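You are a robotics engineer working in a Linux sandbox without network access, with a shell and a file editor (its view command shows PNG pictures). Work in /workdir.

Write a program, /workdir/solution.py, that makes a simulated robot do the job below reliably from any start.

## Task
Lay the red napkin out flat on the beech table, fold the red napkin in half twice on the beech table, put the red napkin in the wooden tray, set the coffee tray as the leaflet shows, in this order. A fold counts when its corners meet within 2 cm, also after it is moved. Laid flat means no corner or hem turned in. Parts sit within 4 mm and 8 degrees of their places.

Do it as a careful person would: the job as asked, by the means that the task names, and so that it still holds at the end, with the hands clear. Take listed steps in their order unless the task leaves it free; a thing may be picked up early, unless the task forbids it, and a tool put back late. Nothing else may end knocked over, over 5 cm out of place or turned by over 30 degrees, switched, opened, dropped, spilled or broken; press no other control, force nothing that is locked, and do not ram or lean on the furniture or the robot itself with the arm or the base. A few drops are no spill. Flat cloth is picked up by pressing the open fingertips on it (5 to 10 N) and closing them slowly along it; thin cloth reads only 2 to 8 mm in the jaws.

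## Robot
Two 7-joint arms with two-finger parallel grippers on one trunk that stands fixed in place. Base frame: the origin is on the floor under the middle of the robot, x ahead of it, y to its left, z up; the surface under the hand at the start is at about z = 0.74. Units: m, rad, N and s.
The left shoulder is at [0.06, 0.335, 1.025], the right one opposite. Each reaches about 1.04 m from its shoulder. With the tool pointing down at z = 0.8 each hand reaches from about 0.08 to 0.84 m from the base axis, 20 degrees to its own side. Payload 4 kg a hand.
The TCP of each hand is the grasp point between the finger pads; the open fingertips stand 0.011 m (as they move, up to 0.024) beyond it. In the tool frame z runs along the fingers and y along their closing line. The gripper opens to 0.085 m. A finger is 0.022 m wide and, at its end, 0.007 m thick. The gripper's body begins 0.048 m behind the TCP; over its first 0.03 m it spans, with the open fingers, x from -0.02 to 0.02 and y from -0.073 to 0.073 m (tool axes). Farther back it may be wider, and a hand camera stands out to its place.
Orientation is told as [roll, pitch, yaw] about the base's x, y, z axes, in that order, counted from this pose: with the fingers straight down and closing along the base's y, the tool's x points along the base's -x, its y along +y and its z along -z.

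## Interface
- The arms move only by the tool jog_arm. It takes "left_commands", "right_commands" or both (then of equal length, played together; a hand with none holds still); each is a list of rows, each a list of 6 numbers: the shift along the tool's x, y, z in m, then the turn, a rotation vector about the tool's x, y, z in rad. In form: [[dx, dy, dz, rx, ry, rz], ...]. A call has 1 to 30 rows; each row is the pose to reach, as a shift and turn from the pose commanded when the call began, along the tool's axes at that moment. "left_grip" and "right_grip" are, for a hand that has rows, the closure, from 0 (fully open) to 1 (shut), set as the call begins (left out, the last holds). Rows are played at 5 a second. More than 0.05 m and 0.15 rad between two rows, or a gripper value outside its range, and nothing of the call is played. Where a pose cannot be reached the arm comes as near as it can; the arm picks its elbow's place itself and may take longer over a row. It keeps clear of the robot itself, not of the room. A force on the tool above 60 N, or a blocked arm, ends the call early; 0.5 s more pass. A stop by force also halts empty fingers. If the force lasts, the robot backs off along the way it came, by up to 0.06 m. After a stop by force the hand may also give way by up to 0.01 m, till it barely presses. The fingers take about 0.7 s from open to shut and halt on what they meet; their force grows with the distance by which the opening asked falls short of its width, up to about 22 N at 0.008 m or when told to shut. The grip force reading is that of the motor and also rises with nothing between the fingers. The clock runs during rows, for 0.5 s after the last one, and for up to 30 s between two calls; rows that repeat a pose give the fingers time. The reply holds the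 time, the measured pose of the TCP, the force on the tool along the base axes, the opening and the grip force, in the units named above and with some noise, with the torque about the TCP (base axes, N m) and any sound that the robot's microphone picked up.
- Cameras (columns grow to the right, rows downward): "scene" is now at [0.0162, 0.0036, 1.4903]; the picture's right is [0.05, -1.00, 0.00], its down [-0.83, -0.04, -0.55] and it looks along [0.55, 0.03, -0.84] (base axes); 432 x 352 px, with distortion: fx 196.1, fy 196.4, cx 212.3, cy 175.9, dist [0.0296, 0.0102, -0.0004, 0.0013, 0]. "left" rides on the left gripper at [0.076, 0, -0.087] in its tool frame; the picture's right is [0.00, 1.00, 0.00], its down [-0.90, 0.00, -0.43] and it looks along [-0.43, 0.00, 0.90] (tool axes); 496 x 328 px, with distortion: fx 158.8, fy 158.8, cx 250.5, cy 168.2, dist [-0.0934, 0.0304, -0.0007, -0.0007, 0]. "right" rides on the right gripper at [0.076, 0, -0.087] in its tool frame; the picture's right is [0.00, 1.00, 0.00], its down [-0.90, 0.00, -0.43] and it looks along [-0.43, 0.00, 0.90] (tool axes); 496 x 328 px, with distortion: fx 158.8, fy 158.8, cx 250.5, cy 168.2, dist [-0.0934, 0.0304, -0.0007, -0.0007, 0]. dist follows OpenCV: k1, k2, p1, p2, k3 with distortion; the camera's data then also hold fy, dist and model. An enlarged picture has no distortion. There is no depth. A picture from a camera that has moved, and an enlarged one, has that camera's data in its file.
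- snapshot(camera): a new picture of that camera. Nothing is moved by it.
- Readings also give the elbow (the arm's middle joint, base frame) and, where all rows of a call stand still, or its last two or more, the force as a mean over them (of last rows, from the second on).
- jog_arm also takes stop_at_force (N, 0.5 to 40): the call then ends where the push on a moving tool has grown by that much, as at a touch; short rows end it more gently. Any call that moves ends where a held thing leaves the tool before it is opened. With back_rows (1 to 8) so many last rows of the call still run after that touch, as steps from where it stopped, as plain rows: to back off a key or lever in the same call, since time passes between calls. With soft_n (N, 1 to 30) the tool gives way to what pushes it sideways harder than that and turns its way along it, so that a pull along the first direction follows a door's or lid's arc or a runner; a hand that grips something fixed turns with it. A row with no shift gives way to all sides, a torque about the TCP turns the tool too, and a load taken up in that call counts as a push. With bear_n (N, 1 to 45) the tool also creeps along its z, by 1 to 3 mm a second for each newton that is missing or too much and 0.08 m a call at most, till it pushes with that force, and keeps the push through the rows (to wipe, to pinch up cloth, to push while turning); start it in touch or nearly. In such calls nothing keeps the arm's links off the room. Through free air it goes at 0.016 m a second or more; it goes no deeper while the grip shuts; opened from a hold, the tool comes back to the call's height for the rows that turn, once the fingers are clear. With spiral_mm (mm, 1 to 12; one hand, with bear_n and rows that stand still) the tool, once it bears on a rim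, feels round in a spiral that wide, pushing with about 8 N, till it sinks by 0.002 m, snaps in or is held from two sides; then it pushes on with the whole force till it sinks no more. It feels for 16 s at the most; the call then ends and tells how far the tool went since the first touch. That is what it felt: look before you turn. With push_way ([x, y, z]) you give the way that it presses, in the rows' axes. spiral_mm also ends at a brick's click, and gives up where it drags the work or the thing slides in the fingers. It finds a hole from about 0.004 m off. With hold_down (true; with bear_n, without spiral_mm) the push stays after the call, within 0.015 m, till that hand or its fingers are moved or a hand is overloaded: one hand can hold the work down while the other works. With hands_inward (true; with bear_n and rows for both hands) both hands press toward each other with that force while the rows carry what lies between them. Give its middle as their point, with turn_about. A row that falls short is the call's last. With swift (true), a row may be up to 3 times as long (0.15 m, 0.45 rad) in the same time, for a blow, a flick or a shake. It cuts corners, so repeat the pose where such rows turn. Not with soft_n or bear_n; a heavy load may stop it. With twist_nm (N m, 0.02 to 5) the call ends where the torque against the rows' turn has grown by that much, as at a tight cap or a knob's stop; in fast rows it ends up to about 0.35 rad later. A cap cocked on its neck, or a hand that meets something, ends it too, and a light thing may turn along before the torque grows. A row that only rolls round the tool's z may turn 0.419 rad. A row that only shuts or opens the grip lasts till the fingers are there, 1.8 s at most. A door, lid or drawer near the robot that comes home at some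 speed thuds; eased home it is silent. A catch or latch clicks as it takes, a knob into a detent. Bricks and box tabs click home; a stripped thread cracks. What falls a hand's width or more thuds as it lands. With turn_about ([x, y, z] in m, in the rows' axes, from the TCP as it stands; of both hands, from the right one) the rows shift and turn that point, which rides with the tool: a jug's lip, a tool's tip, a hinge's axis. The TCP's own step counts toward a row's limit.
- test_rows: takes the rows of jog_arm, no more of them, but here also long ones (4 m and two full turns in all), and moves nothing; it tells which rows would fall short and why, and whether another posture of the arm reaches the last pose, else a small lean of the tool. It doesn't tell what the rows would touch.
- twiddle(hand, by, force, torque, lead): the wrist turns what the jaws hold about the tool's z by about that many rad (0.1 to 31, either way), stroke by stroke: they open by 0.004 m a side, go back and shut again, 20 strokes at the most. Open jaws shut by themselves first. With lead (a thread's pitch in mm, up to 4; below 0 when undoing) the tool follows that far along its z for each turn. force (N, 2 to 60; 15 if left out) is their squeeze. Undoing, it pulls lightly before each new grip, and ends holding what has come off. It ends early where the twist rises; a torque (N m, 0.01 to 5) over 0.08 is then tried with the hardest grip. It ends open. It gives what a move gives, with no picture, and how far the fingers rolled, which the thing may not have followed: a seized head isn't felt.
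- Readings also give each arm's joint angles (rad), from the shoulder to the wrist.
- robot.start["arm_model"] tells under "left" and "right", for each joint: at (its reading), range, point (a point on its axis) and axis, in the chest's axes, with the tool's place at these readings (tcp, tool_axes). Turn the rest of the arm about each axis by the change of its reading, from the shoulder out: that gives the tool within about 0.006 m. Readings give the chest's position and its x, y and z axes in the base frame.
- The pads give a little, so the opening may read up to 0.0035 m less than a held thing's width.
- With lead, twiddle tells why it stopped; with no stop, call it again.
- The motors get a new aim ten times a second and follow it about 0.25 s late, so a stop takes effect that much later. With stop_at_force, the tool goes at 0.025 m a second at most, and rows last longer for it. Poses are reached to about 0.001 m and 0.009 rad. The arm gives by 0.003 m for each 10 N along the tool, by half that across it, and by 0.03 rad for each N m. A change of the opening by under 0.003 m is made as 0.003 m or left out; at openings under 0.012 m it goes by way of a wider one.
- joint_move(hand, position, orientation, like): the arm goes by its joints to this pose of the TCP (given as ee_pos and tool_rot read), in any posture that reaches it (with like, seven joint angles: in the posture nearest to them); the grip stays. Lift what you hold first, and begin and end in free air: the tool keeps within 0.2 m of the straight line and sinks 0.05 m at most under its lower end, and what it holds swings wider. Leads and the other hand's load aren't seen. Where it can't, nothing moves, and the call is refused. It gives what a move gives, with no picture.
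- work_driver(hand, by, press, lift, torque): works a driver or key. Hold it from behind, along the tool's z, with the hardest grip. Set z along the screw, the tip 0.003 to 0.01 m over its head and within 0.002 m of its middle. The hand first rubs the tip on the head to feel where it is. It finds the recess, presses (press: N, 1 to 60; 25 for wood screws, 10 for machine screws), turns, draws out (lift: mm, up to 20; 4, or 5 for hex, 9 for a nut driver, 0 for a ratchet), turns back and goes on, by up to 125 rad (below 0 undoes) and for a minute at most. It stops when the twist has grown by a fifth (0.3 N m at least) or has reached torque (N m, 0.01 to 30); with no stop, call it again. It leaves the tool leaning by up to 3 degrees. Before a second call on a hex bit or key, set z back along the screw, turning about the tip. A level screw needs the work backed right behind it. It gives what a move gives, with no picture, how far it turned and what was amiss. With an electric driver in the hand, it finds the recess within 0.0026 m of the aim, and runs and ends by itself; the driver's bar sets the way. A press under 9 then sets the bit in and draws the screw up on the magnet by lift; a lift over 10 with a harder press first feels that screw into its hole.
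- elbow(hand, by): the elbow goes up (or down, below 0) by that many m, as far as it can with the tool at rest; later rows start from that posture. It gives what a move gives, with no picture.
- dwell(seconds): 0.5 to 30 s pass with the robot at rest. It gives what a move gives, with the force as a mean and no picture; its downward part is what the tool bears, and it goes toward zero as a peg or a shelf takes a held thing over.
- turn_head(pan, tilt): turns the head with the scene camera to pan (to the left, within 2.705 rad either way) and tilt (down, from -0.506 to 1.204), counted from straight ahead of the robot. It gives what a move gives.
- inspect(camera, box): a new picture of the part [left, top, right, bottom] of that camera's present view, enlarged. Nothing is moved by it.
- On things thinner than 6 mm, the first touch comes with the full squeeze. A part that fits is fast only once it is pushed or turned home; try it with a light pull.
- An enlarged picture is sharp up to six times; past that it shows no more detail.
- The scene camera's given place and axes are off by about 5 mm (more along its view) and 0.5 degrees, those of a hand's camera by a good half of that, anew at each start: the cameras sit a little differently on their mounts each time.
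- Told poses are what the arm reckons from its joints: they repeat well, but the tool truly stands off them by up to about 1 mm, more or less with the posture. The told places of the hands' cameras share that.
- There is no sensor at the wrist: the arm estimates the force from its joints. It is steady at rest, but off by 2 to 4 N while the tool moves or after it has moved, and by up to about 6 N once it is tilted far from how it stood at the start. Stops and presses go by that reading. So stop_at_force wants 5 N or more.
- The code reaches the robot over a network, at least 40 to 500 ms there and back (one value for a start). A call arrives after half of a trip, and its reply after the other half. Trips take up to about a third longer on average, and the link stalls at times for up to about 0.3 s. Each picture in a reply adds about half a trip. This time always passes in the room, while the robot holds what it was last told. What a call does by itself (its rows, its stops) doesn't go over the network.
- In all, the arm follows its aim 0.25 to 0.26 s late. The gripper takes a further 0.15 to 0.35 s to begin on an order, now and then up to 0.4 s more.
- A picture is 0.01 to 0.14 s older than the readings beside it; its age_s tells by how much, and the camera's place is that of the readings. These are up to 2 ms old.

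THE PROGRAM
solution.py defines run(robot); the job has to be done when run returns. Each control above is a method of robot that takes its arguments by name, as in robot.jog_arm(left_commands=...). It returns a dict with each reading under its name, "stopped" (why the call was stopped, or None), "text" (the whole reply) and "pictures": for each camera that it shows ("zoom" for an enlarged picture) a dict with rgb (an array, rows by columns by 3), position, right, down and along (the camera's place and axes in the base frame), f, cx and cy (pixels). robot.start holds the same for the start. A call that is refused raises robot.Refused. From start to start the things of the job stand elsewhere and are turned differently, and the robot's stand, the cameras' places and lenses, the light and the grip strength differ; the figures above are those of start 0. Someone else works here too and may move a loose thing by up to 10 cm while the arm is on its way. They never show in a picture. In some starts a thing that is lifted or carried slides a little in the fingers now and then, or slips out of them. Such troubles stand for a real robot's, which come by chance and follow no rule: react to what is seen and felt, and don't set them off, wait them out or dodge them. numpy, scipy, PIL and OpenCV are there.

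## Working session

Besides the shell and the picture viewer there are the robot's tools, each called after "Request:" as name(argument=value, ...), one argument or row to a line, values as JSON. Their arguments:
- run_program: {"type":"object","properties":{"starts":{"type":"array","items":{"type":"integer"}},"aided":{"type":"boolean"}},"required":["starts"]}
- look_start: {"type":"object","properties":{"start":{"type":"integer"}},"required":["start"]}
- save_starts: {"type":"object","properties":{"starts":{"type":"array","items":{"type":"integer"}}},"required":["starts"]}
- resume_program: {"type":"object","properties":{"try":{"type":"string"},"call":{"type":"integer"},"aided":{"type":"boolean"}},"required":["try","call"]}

Start 0 reads:
time: 0.0
left_ee_pos: [0.5245, 0.141, 1.0005]
left_tool_rot: [0.0, 0.0, -0.002]
left_contact_force: [0.0, 0.0, 0.0]
left_ft_torque: [0.0, 0.0, 0.0]
left_finger_gap: 0.0851
left_grasp_force: 0.0
left_joint angles: [-0.037, 0.6, -0.745, 1.335, 0.403, 1.356, 2.438]
left_elbow: [0.2939, 0.3451, 1.374]
right_ee_pos: [0.501, -0.2109, 1.0053]
right_tool_rot: [0.0, 0.0, 0.0]
right_contact_force: [0.0, 0.0, 0.0]
right_ft_torque: [0.0, 0.0, 0.0]
right_finger_gap: 0.0851
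right_grasp_force: 0.1
right_joint angles: [-0.342, 0.578, -1.007, 1.484, 0.492, 1.351, 2.442]
right_elbow: [0.269, -0.4128, 1.38]
chest position: [-0.0, -0.0001, 1.0248]
chest axes: [[1.0, -0.0002, 0.0], [0.0002, 1.0, 0.0], [0.0, 0.0, 1.0]]
head pan, tilt: [0.051, 0.99]
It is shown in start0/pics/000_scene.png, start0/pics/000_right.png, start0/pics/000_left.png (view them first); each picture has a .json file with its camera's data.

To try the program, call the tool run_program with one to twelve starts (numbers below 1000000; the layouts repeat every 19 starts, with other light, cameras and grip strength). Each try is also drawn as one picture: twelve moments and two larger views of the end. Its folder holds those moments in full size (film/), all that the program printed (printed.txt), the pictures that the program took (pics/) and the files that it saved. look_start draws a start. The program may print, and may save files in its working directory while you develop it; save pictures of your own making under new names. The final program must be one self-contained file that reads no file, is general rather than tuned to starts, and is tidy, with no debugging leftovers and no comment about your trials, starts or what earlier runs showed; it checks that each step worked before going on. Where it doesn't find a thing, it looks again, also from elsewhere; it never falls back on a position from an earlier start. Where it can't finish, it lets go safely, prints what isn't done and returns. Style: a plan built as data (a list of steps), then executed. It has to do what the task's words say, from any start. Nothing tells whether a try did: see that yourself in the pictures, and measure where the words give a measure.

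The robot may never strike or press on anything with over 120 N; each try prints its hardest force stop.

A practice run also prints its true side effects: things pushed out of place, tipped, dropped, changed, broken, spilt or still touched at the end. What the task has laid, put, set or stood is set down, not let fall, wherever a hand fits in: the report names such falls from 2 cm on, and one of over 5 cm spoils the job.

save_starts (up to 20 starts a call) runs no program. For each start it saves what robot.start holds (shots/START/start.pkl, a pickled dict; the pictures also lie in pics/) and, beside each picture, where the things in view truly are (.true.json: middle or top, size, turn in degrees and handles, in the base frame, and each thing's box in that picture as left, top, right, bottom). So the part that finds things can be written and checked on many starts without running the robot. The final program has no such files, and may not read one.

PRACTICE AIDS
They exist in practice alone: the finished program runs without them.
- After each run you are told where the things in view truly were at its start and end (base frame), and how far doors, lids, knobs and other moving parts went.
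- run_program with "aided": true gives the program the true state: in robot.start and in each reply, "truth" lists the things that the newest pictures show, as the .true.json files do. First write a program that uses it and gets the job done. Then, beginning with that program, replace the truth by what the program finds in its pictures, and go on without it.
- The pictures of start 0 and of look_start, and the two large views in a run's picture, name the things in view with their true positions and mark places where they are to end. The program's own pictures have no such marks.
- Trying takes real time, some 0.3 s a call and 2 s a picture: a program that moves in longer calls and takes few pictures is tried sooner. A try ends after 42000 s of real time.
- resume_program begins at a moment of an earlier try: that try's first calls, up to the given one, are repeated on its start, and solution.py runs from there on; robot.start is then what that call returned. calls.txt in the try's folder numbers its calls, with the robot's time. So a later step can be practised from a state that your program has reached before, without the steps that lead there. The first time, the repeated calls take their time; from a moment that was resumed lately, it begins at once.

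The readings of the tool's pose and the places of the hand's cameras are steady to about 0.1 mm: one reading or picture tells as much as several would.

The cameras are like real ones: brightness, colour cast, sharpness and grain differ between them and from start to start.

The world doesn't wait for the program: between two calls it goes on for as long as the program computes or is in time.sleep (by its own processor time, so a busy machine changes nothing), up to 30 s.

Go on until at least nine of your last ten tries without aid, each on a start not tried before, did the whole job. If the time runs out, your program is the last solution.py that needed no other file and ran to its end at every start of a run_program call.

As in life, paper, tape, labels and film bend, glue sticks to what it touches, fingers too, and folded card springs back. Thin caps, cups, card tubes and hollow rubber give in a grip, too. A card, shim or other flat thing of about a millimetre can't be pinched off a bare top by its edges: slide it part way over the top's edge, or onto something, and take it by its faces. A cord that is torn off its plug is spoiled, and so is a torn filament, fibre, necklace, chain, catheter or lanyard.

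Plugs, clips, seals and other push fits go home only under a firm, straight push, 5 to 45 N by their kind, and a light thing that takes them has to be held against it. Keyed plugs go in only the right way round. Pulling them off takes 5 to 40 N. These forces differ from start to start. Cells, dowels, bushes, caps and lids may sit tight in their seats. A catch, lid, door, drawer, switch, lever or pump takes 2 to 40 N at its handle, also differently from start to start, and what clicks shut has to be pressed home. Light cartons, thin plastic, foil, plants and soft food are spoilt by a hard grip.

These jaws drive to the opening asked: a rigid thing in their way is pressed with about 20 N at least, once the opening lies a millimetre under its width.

```bash
cd /workdir; ls -laR . | head -50; cat start0/pics/*.json; nproc; free -g; python3 -c "import sys,cv2,scipy,numpy;print(sys.version,cv2.__version__,scipy.__version__,numpy.__version__)"
```

```text
.:
total 16
drwxr-xr-x  4 agent agent 4096 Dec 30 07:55 .
drwxr-xr-x 22 root  root  4096 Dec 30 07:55 ..
drwxr-xr-x  2 agent agent 4096 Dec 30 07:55 pics
drwxr-xr-x  3 agent agent 4096 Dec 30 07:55 start0

./pics:
total 8
drwxr-xr-x 2 agent agent 4096 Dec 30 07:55 .
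drwxr-xr-x 4 agent agent 4096 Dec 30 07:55 ..

./start0:
total 12
drwxr-xr-x 3 agent agent 4096 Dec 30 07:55 .
drwxr-xr-x 4 agent agent 4096 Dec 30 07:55 ..
drwxr-xr-x 2 agent agent 4096 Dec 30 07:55 pics

./start0/pics:
total 760
drwxr-xr-x 2 agent agent   4096 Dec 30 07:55 .
drwxr-xr-x 3 agent agent   4096 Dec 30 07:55 ..
-rw-r--r-- 1 agent agent    275 Jan  1  1970 000_left.json
-rw-r--r-- 1 agent agent 265820 Jan  1  1970 000_left.png
-rw-r--r-- 1 agent agent    271 Jan  1  1970 000_right.json
-rw-r--r-- 1 agent agent 246688 Jan  1  1970 000_right.png
-rw-r--r-- 1 agent agent    274 Jan  1  1970 000_scene.json
-rw-r--r-- 1 agent agent 238121 Jan  1  1970 000_scene.png
{"position": [0.4472, 0.1417, 1.0876], "right": [0.0013, 1.0, -0.0007], "down": [0.903, -0.0009, 0.4298], "along": [0.4298, -0.0012, -0.903], "f": 158.8, "cx": 250.5, "cy": 168.2, "fy": 158.8, "dist": [-0.0934, 0.0304, -0.0007, -0.0007, 0], "model": "radial", "age_s": 0.039}{"position": [0.4243, -0.2116, 1.0916], "right": [0.0006, 1.0, -0.0], "down": [0.9028, -0.0005, 0.43], "along": [0.43, -0.0003, -0.9028], "f": 158.8, "cx": 250.5, "cy": 168.2, "fy": 158.8, "dist": [-0.0934, 0.0304, -0.0007, -0.0007, 0], "model": "radial", "age_s": 0.024}{"position": [0.0162, 0.0036, 1.4903], "right": [0.0506, -0.9987, 0.0], "down": [-0.8349, -0.0423, -0.5487], "along": [0.548, 0.0278, -0.836], "f": 196.1, "cx": 212.3, "cy": 175.9, "fy": 196.4, "dist": [0.0296, 0.0102, -0.0004, 0.0013, 0], "model": "radial", "age_s": 0.035}2
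               total        used        free      shared  buff/cache   available
Mem:               3           0           3           0           0           3
Swap:              0           0           0
3.13.15 (main, Aug  5 2026, 12:25:43) [GCC 15.3.0] 4.12.0 1.16.1 2.3.5
```

View /workdir/start0/pics/000_scene.png

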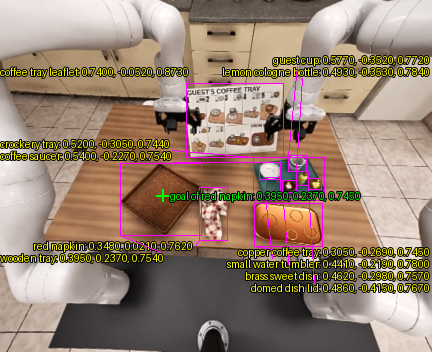

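View /workdir/start0/pics/000_right.png

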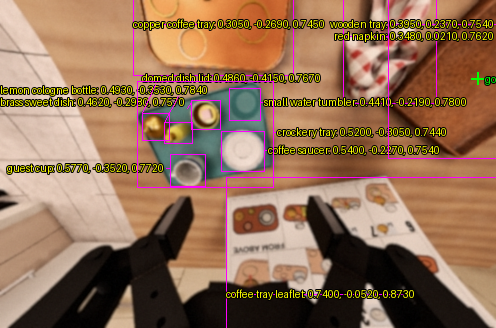

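View /workdir/start0/pics/000_left.png

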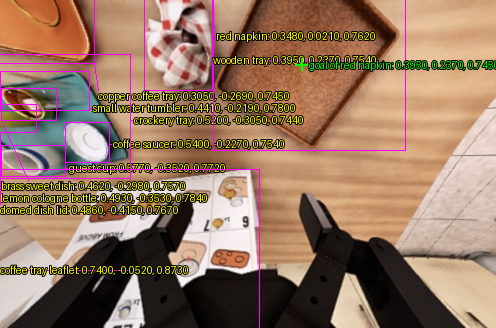

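Request:
save_starts(
  starts=[0,1,2,3,4,5,6,7,8,9,10,11,12,13,14,15,16,17,18],
)

```text
shots/0: start.pkl, pics/000_scene.true.json, pics/000_right.true.json, pics/000_left.true.json
shots/1: start.pkl, pics/000_scene.true.json, pics/000_right.true.json, pics/000_left.true.json
shots/2: start.pkl, pics/000_scene.true.json, pics/000_right.true.json, pics/000_left.true.json
shots/3: start.pkl, pics/000_scene.true.json, pics/000_right.true.json, pics/000_left.true.json
shots/4: start.pkl, pics/000_scene.true.json, pics/000_right.true.json, pics/000_left.true.json
shots/5: start.pkl, pics/000_scene.true.json, pics/000_right.true.json, pics/000_left.true.json
shots/6: start.pkl, pics/000_scene.true.json, pics/000_right.true.json, pics/000_left.true.json
shots/7: start.pkl, pics/000_scene.true.json, pics/000_right.true.json, pics/000_left.true.json
shots/8: start.pkl, pics/000_scene.true.json, pics/000_right.true.json, pics/000_left.true.json
shots/9: start.pkl, pics/000_scene.true.json, pics/000_right.true.json, pics/000_left.true.json
shots/10: start.pkl, pics/000_scene.true.json, pics/000_right.true.json, pics/000_left.true.json
shots/11: start.pkl, pics/000_scene.true.json, pics/000_right.true.json, pics/000_left.true.json
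shots/12: start.pkl, pics/000_scene.true.json, pics/000_right.true.json, pics/000_left.true.json
shots/13: start.pkl, pics/000_scene.true.json, pics/000_right.true.json, pics/000_left.true.json
shots/14: start.pkl, pics/000_scene.true.json, pics/000_right.true.json, pics/000_left.true.json
shots/15: start.pkl, pics/000_scene.true.json, pics/000_right.true.json, pics/000_left.true.json
shots/16: start.pkl, pics/000_scene.true.json, pics/000_right.true.json, pics/000_left.true.json
shots/17: start.pkl, pics/000_scene.true.json, pics/000_right.true.json, pics/000_left.true.json
shots/18: start.pkl, pics/000_scene.true.json, pics/000_right.true.json, pics/000_left.true.json
```

```bash
cd /workdir; ls -R shots | head -30; cat shots/0/pics/*scene*.true.json
```

```text
shots:
0
1
10
11
12
13
14
15
16
17
18
2
3
4
5
6
7
8
9

shots/0:
pics
start.pkl

shots/0/pics:
000_left.json
000_left.png
000_left.true.json
000_right.json
{"time_s": 0.0, "things": [{"name": "red napkin", "centre": [0.348, 0.021, 0.762], "corners": [[0.426, -0.014, 0.764], [0.424, 0.062, 0.763], [0.229, 0.039, 0.75], [0.225, -0.015, 0.753]], "top_z": 0.807, "own_corners": [[0.337, 0.018, 0.741], [0.433, 0.04, 0.741], [0.354, 0.007, 0.788], [0.227, 0.003, 0.741]], "lies_open": 0.21, "box": [199, 187, 227, 240]}, {"name": "beech table", "top": [0.6, 0.03, 0.74], "size": [1.23, 0.79], "yaw": -90.0}, {"name": "wooden tray inside", "top": [0.395, 0.237, 0.745], "size": [0.226, 0.226], "yaw": -120.0}, {"name": "copper coffee tray", "centre": [0.305, -0.269, 0.745], "size": [0.25, 0.15, 0.011], "yaw": -94.0, "tilt": 0, "foot_top_z": [0.74, 0.751], "box": [254, 203, 322, 246]}, {"name": "coffee saucer", "centre": [0.54, -0.227, 0.754], "size": [0.092, 0.092, 0.02], "yaw": -78.0, "tilt": 0, "foot_top_z": [0.744, 0.764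], "box": [259, 162, 280, 179]}, {"name": "small water tumbler", "centre": [0.441, -0.219, 0.78], "size": [0.05, 0.048, 0.072], "yaw": -78.0, "tilt": 0, "foot_top_z": [0.744, 0.816], "box": [265, 177, 280, 196]}, {"name": "brass sweet dish", "centre": [0.462, -0.298, 0.757], "size": [0.054, 0.054, 0.027], "yaw": -78.0, "tilt": 0, "foot_top_z": [0.744, 0.771], "box": [282, 180, 296, 192]}, {"name": "lemon cologne bottle", "centre": [0.493, -0.353, 0.784], "size": [0.03, 0.03, 0.08], "yaw": -78.0, "tilt": 0, "foot_top_z": [0.744, 0.824], "box": [296, 171, 308, 185]}, {"name": "guest cup", "centre": [0.577, -0.352, 0.772], "size": [0.073, 0.057, 0.055], "yaw": -78.0, "tilt": 0, "foot_top_z": [0.744, 0.799], "box": [288, 155, 306, 171]}, {"name": "domed dish lid", "centre": [0.486, -0.415, 0.767], "size": [0.055, 0.055, 0.046], "yaw": -78.0, "tilt": 0, "foot_top_z": [0.744, 0.79], "box": [308, 178, 321, 189]}, {"name": "crockery tray", "centre": [0.52, -0.305, 0.744], "size": [0.27, 0.19, 0.009], "yaw": -78.0, "tilt": 0, "foot_top_z": [0.74, 0.749], "box": [253, 157, 324, 200]}, {"name": "wooden tray", "centre": [0.395, 0.237, 0.754], "size": [0.24, 0.24, 0.028], "yaw": -120.0, "tilt": 0, "foot_top_z": [0.74, 0.768], "box": [120, 163, 201, 235]}, {"name": "coffee tray leaflet", "centre": [0.74, -0.052, 0.873], "size": [0.42, 0.193, 0.265], "yaw": -82.0, "tilt": 0, "foot_top_z": [0.74, 1.005], "box": [186, 83, 283, 157]}]}
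```

```bash
cd /workdir; cat > /tmp/a.py <<'E'
import pickle,json,cv2,numpy as np
s=pickle.load(open('shots/0/start.pkl','rb'))
for k,v in s.items():
    if k=='pictures':
        for c,p in v.items(): print(c,{a:(b.shape if a=='rgb' else b) for a,b in p.items()})
    else: print(k,':',v)
ims=[]
for i in range(19):
    s=pickle.load(open(f'shots/{i}/start.pkl','rb'))
    print(i,{c:(p['rgb'].shape,p['f'],p.get('dist'),np.round(p['position'],3).tolist()) for c,p in s['pictures'].items()})
    im=s['pictures']['scene']['rgb'][:,:,::-1].copy()
    im=cv2.resize(im,(432,352))
    cv2.putText(im,str(i),(5,25),0,1,(0,255,0),2)
    ims.append(im)
ims.append(ims[0]*0)
for j in range(2):
  cv2.imwrite(f'/tmp/m{j}.png',np.vstack([np.hstack(ims[r*4:r*4+4]) for r in ([0,1,2] if j==0 else [3,4])]))
E
python3 /tmp/a.py
```

```text
stopped : None
text : time: 0.0
left_ee_pos: [0.5245, 0.141, 1.0005]
left_tool_rot: [0.0, 0.0, -0.002]
left_contact_force: [0.0, 0.0, 0.0]
left_ft_torque: [0.0, 0.0, 0.0]
left_finger_gap: 0.0851
left_grasp_force: 0.0
left_joint angles: [-0.037, 0.6, -0.745, 1.335, 0.403, 1.356, 2.438]
left_elbow: [0.2939, 0.3451, 1.374]
right_ee_pos: [0.501, -0.2109, 1.0053]
right_tool_rot: [0.0, 0.0, 0.0]
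right_contact_force: [0.0, 0.0, 0.0]
right_ft_torque: [0.0, 0.0, 0.0]
right_finger_gap: 0.0851
right_grasp_force: 0.1
right_joint angles: [-0.342, 0.578, -1.007, 1.484, 0.492, 1.351, 2.442]
right_elbow: [0.269, -0.4128, 1.38]
chest position: [-0.0, -0.0001, 1.0248]
chest axes: [[1.0, -0.0002, 0.0], [0.0002, 1.0, 0.0], [0.0, 0.0, 1.0]]
head pan, tilt: [0.051, 0.99]
time : 0.0
left_ee_pos : [0.5245, 0.141, 1.0005]
left_tool_rot : [0.0, 0.0, -0.002]
left_contact_force : [0.0, 0.0, 0.0]
left_ft_torque : [0.0, 0.0, 0.0]
left_finger_gap : 0.0851
left_grasp_force : 0.0
left_joint angles : [-0.037, 0.6, -0.745, 1.335, 0.403, 1.356, 2.438]
left_elbow : [0.2939, 0.3451, 1.374]
right_ee_pos : [0.501, -0.2109, 1.0053]
right_tool_rot : [0.0, 0.0, 0.0]
right_contact_force : [0.0, 0.0, 0.0]
right_ft_torque : [0.0, 0.0, 0.0]
right_finger_gap : 0.0851
right_grasp_force : 0.1
right_joint angles : [-0.342, 0.578, -1.007, 1.484, 0.492, 1.351, 2.442]
right_elbow : [0.269, -0.4128, 1.38]
chest position : [-0.0, -0.0001, 1.0248]
chest axes : [[1.0, -0.0002, 0.0], [0.0002, 1.0, 0.0], [0.0, 0.0, 1.0]]
head pan, tilt : [0.051, 0.99]
scene {'position': array([0.0162, 0.0036, 1.4903]), 'right': array([ 0.0506, -0.9987,  0.    ]), 'down': array([-0.8349, -0.0423, -0.5487]), 'along': array([ 0.548 ,  0.0278, -0.836 ]), 'f': 196.1, 'cx': 212.3, 'cy': 175.9, 'fy': 196.4, 'dist': array([ 0.0296,  0.0102, -0.0004,  0.0013,  0.    ]), 'model': 'radial', 'age_s': 0.035, 'rgb': (352, 432, 3)}
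right {'position': array([ 0.4243, -0.2116,  1.0916]), 'right': array([ 6.e-04,  1.e+00, -0.e+00]), 'down': array([ 9.028e-01, -5.000e-04,  4.300e-01]), 'along': array([ 4.300e-01, -3.000e-04, -9.028e-01]), 'f': 158.8, 'cx': 250.5, 'cy': 168.2, 'fy': 158.8, 'dist': array([-0.0934,  0.0304, -0.0007, -0.0007,  0.    ]), 'model': 'radial', 'age_s': 0.024, 'rgb': (328, 496, 3)}
left {'position': array([0.4472, 0.1417, 1.0876]), 'right': array([ 1.3e-03,  1.0e+00, -7.0e-04]), 'down': array([ 9.030e-01, -9.000e-04,  4.298e-01]), 'along': array([ 0.4298, -0.0012, -0.903 ]), 'f': 158.8, 'cx': 250.5, 'cy': 168.2, 'fy': 158.8, 'dist': array([-0.0934,  0.0304, -0.0007, -0.0007,  0.    ]), 'model': 'radial', 'age_s': 0.039, 'rgb': (328, 496, 3)}
arm_model : {'left': {'at': [-0.03613, 0.60109, -0.74543, 1.3357, 0.40282, 1.35664, 2.4384], 'range': [[-3.05433, 3.05433], [-2.19911, 2.19911], [-3.05433, 3.05433], [0.03491, 2.53073], [-3.05433, 3.05433], [-2.04204, 2.04204], [-3.05433, 3.05433]], 'point': [[0.06, 0.33, -0.1284], [0.0598, 0.3354, 0.0], [0.1785, 0.346, 0.1735], [0.294, 0.3455, 0.3495], [0.4457, 0.2087, 0.3077], [0.5245, 0.1415, 0.2853], [0.5244, 0.1413, 0.1178]], 'axis': [[0.0, 0.0, -1.0], [-0.036, 0.9994, 0.0], [0.5651, 0.0204, 0.8248], [0.5326, 0.7545, -0.3835], [0.7444, -0.6332, -0.212], [0.6478, 0.7618, -0.0004], [0.0001, -0.0006, -1.0]], 'slides': [False, False, False, False, False, False, False], 'tcp': [0.5244, 0.1412, -0.0242], 'tool_axes': [[-1.0, 0.0015, -0.0001], [0.0015, 1.0, -0.0006], [0.0001, -0.0006, -1.0]]}, 'right': {'at': [-0.34156, 0.57788, -1.00723, 1.48318, 0.49288, 1.35158, 2.44189], 'range': [[-3.05433, 3.05433], [-2.19911, 2.19911], [-3.05433, 3.05433], [0.03491, 2.53073], [-3.05433, 3.05433], [-2.04204, 2.04204], [-3.05433, 3.05433]], 'point': [[0.06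, -0.33, -0.1284], [0.0582, -0.3351, 0.0], [0.1644, -0.3796, 0.1762], [0.2695, -0.4133, 0.3554], [0.4221, -0.2777, 0.313], [0.5011, -0.211, 0.29], [0.501, -0.2108, 0.1225]], 'axis': [[0.0, 0.0, 1.0], [0.3349, 0.9423, 0.0], [-0.5147, 0.183, -0.8376], [-0.4883, 0.7404, 0.4618], [-0.747, -0.6283, 0.2174], [-0.6437, 0.7653, 0.0], [0.0, 0.0, 1.0]], 'slides': [False, False, False, False, False, False, False], 'tcp': [0.501, -0.2108, -0.0195], 'tool_axes': [[-1.0, 0.0004, 0.0], [0.0004, 1.0, 0.0001], [0.0, 0.0, -1.0]]}}
0 {'scene': ((352, 432, 3), 196.1, array([ 0.0296,  0.0102, -0.0004,  0.0013,  0.    ]), [0.016, 0.004, 1.49]), 'right': ((328, 496, 3), 158.8, array([-0.0934,  0.0304, -0.0007, -0.0007,  0.    ]), [0.424, -0.212, 1.092]), 'left': ((328, 496, 3), 158.8, array([-0.0934,  0.0304, -0.0007, -0.0007,  0.    ]), [0.447, 0.142, 1.088])}
1 {'scene': ((352, 432, 3), 208.1, array([ 0.0296,  0.0102, -0.0004,  0.0013,  0.    ]), [0.014, 0.004, 1.488]), 'right': ((328, 496, 3), 158.8, array([-0.0934,  0.0304, -0.0007, -0.0007,  0.    ]), [0.475, -0.3, 1.066]), 'left': ((328, 496, 3), 158.8, array([-0.0934,  0.0304, -0.0007, -0.0007,  0.    ]), [0.361, 0.139, 1.169])}
2 {'scene': ((352, 432, 3), 176.4, array([ 0.0296,  0.0102, -0.0004,  0.0013,  0.    ]), [0.017, -0.007, 1.491]), 'right': ((328, 496, 3), 158.8, array([-0.0934,  0.0304, -0.0007, -0.0007,  0.    ]), [0.364, -0.318, 1.161]), 'left': ((328, 496, 3), 158.8, array([-0.0934,  0.0304, -0.0007, -0.0007,  0.    ]), [0.367, 0.124, 1.158])}
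3 {'scene': ((352, 432, 3), 212.4, array([ 0.0296,  0.0102, -0.0004,  0.0013,  0.    ]), [0.017, -0.003, 1.492]), 'right': ((328, 496, 3), 158.8, array([-0.0934,  0.0304, -0.0007, -0.0007,  0.    ]), [0.405, -0.25, 1.156]), 'left': ((328, 496, 3), 158.8, array([-0.0934,  0.0304, -0.0007, -0.0007,  0.    ]), [0.45, 0.136, 1.112])}
4 {'scene': ((352, 432, 3), 174.8, array([ 0.0296,  0.0102, -0.0004,  0.0013,  0.    ]), [0.016, -0.008, 1.49]), 'right': ((328, 496, 3), 158.8, array([-0.0934,  0.0304, -0.0007, -0.0007,  0.    ]), [0.407, -0.327, 1.118]), 'left': ((328, 496, 3), 158.8, array([-0.0934,  0.0304, -0.0007, -0.0007,  0.    ]), [0.378, 0.069, 1.113])}
5 {'scene': ((352, 432, 3), 182.0, array([ 0.0296,  0.0102, -0.0004,  0.0013,  0.    ]), [0.013, -0.014, 1.489]), 'right': ((328, 496, 3), 158.8, array([-0.0934,  0.0304, -0.0007, -0.0007,  0.    ]), [0.387, -0.423, 1.141]), 'left': ((328, 496, 3), 158.8, array([-0.0934,  0.0304, -0.0007, -0.0007,  0.    ]), [0.3, 0.012, 1.114])}
6 {'scene': ((352, 432, 3), 179.7, array([ 0.0296,  0.0102, -0.0004,  0.0013,  0.    ]), [0.016, -0.002, 1.49]), 'right': ((328, 496, 3), 158.8, array([-0.0934,  0.0304, -0.0007, -0.0007,  0.    ]), [0.489, -0.339, 1.07]), 'left': ((328, 496, 3), 158.8, array([-0.0934,  0.0304, -0.0007, -0.0007,  0.    ]), [0.433, 0.19, 1.117])}
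7 {'scene': ((352, 432, 3), 170.3, array([ 0.0296,  0.0102, -0.0004,  0.0013,  0.    ]), [0.019, 0.002, 1.494]), 'right': ((328, 496, 3), 158.8, array([-0.0934,  0.0304, -0.0007, -0.0007,  0.    ]), [0.419, -0.221, 1.069]), 'left': ((328, 496, 3), 158.8, array([-0.0934,  0.0304, -0.0007, -0.0007,  0.    ]), [0.365, 0.131, 1.16])}
8 {'scene': ((352, 432, 3), 218.0, array([ 0.0296,  0.0102, -0.0004,  0.0013,  0.    ]), [0.012, -0.008, 1.486]), 'right': ((328, 496, 3), 158.8, array([-0.0934,  0.0304, -0.0007, -0.0007,  0.    ]), [0.434, -0.422, 1.133]), 'left': ((328, 496, 3), 158.8, array([-0.0934,  0.0304, -0.0007, -0.0007,  0.    ]), [0.38, 0.054, 1.107])}
9 {'scene': ((352, 432, 3), 190.2, array([ 0.0296,  0.0102, -0.0004,  0.0013,  0.    ]), [0.014, 0.003, 1.488]), 'right': ((328, 496, 3), 158.8, array([-0.0934,  0.0304, -0.0007, -0.0007,  0.    ]), [0.39, -0.281, 1.152]), 'left': ((328, 496, 3), 158.8, array([-0.0934,  0.0304, -0.0007, -0.0007,  0.    ]), [0.35, 0.17, 1.154])}
10 {'scene': ((352, 432, 3), 185.6, array([ 0.0296,  0.0102, -0.0004,  0.0013,  0.    ]), [0.017, -0.007, 1.491]), 'right': ((328, 496, 3), 158.8, array([-0.0934,  0.0304, -0.0007, -0.0007,  0.    ]), [0.34, -0.35, 1.164]), 'left': ((328, 496, 3), 158.8, array([-0.0934,  0.0304, -0.0007, -0.0007,  0.    ]), [0.367, 0.123, 1.164])}
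11 {'scene': ((352, 432, 3), 177.8, array([ 0.0296,  0.0102, -0.0004,  0.0013,  0.    ]), [0.016, 0.002, 1.491]), 'right': ((328, 496, 3), 158.8, array([-0.0934,  0.0304, -0.0007, -0.0007,  0.    ]), [0.405, -0.252, 1.119]), 'left': ((328, 496, 3), 158.8, array([-0.0934,  0.0304, -0.0007, -0.0007,  0.    ]), [0.348, 0.178, 1.153])}
12 {'scene': ((352, 432, 3), 175.9, array([ 0.0296,  0.0102, -0.0004,  0.0013,  0.    ]), [0.012, 0.003, 1.486]), 'right': ((328, 496, 3), 158.8, array([-0.0934,  0.0304, -0.0007, -0.0007,  0.    ]), [0.433, -0.187, 1.136]), 'left': ((328, 496, 3), 158.8, array([-0.0934,  0.0304, -0.0007, -0.0007,  0.    ]), [0.367, 0.126, 1.162])}
13 {'scene': ((352, 432, 3), 184.3, array([ 0.0296,  0.0102, -0.0004,  0.0013,  0.    ]), [0.021, 0.0, 1.496]), 'right': ((328, 496, 3), 158.8, array([-0.0934,  0.0304, -0.0007, -0.0007,  0.    ]), [0.473, -0.283, 1.066]), 'left': ((328, 496, 3), 158.8, array([-0.0934,  0.0304, -0.0007, -0.0007,  0.    ]), [0.435, 0.186, 1.103])}
14 {'scene': ((352, 432, 3), 216.0, array([ 0.0296,  0.0102, -0.0004,  0.0013,  0.    ]), [0.013, -0.009, 1.488]), 'right': ((328, 496, 3), 158.8, array([-0.0934,  0.0304, -0.0007, -0.0007,  0.    ]), [0.376, -0.3, 1.111]), 'left': ((328, 496, 3), 158.8, array([-0.0934,  0.0304, -0.0007, -0.0007,  0.    ]), [0.454, 0.119, 1.079])}
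15 {'scene': ((352, 432, 3), 203.1, array([ 0.0296,  0.0102, -0.0004,  0.0013,  0.    ]), [0.016, 0.006, 1.49]), 'right': ((328, 496, 3), 158.8, array([-0.0934,  0.0304, -0.0007, -0.0007,  0.    ]), [0.407, -0.247, 1.099]), 'left': ((328, 496, 3), 158.8, array([-0.0934,  0.0304, -0.0007, -0.0007,  0.    ]), [0.417, 0.231, 1.124])}
16 {'scene': ((352, 432, 3), 183.4, array([ 0.0296,  0.0102, -0.0004,  0.0013,  0.    ]), [0.019, -0.002, 1.493]), 'right': ((328, 496, 3), 158.8, array([-0.0934,  0.0304, -0.0007, -0.0007,  0.    ]), [0.5, -0.372, 1.065]), 'left': ((328, 496, 3), 158.8, array([-0.0934,  0.0304, -0.0007, -0.0007,  0.    ]), [0.372, 0.103, 1.122])}
17 {'scene': ((352, 432, 3), 177.7, array([ 0.0296,  0.0102, -0.0004,  0.0013,  0.    ]), [0.026, -0.003, 1.504]), 'right': ((328, 496, 3), 158.8, array([-0.0934,  0.0304, -0.0007, -0.0007,  0.    ]), [0.381, -0.293, 1.13]), 'left': ((328, 496, 3), 158.8, array([-0.0934,  0.0304, -0.0007, -0.0007,  0.    ]), [0.435, 0.187, 1.088])}
18 {'scene': ((352, 432, 3), 164.8, array([ 0.0296,  0.0102, -0.0004,  0.0013,  0.    ]), [0.018, 0.003, 1.493]), 'right': ((328, 496, 3), 158.8, array([-0.0934,  0.0304, -0.0007, -0.0007,  0.    ]), [0.423, -0.214, 1.086]), 'left': ((328, 496, 3), 158.8, array([-0.0934,  0.0304, -0.0007, -0.0007,  0.    ]), [0.428, 0.202, 1.087])}
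```

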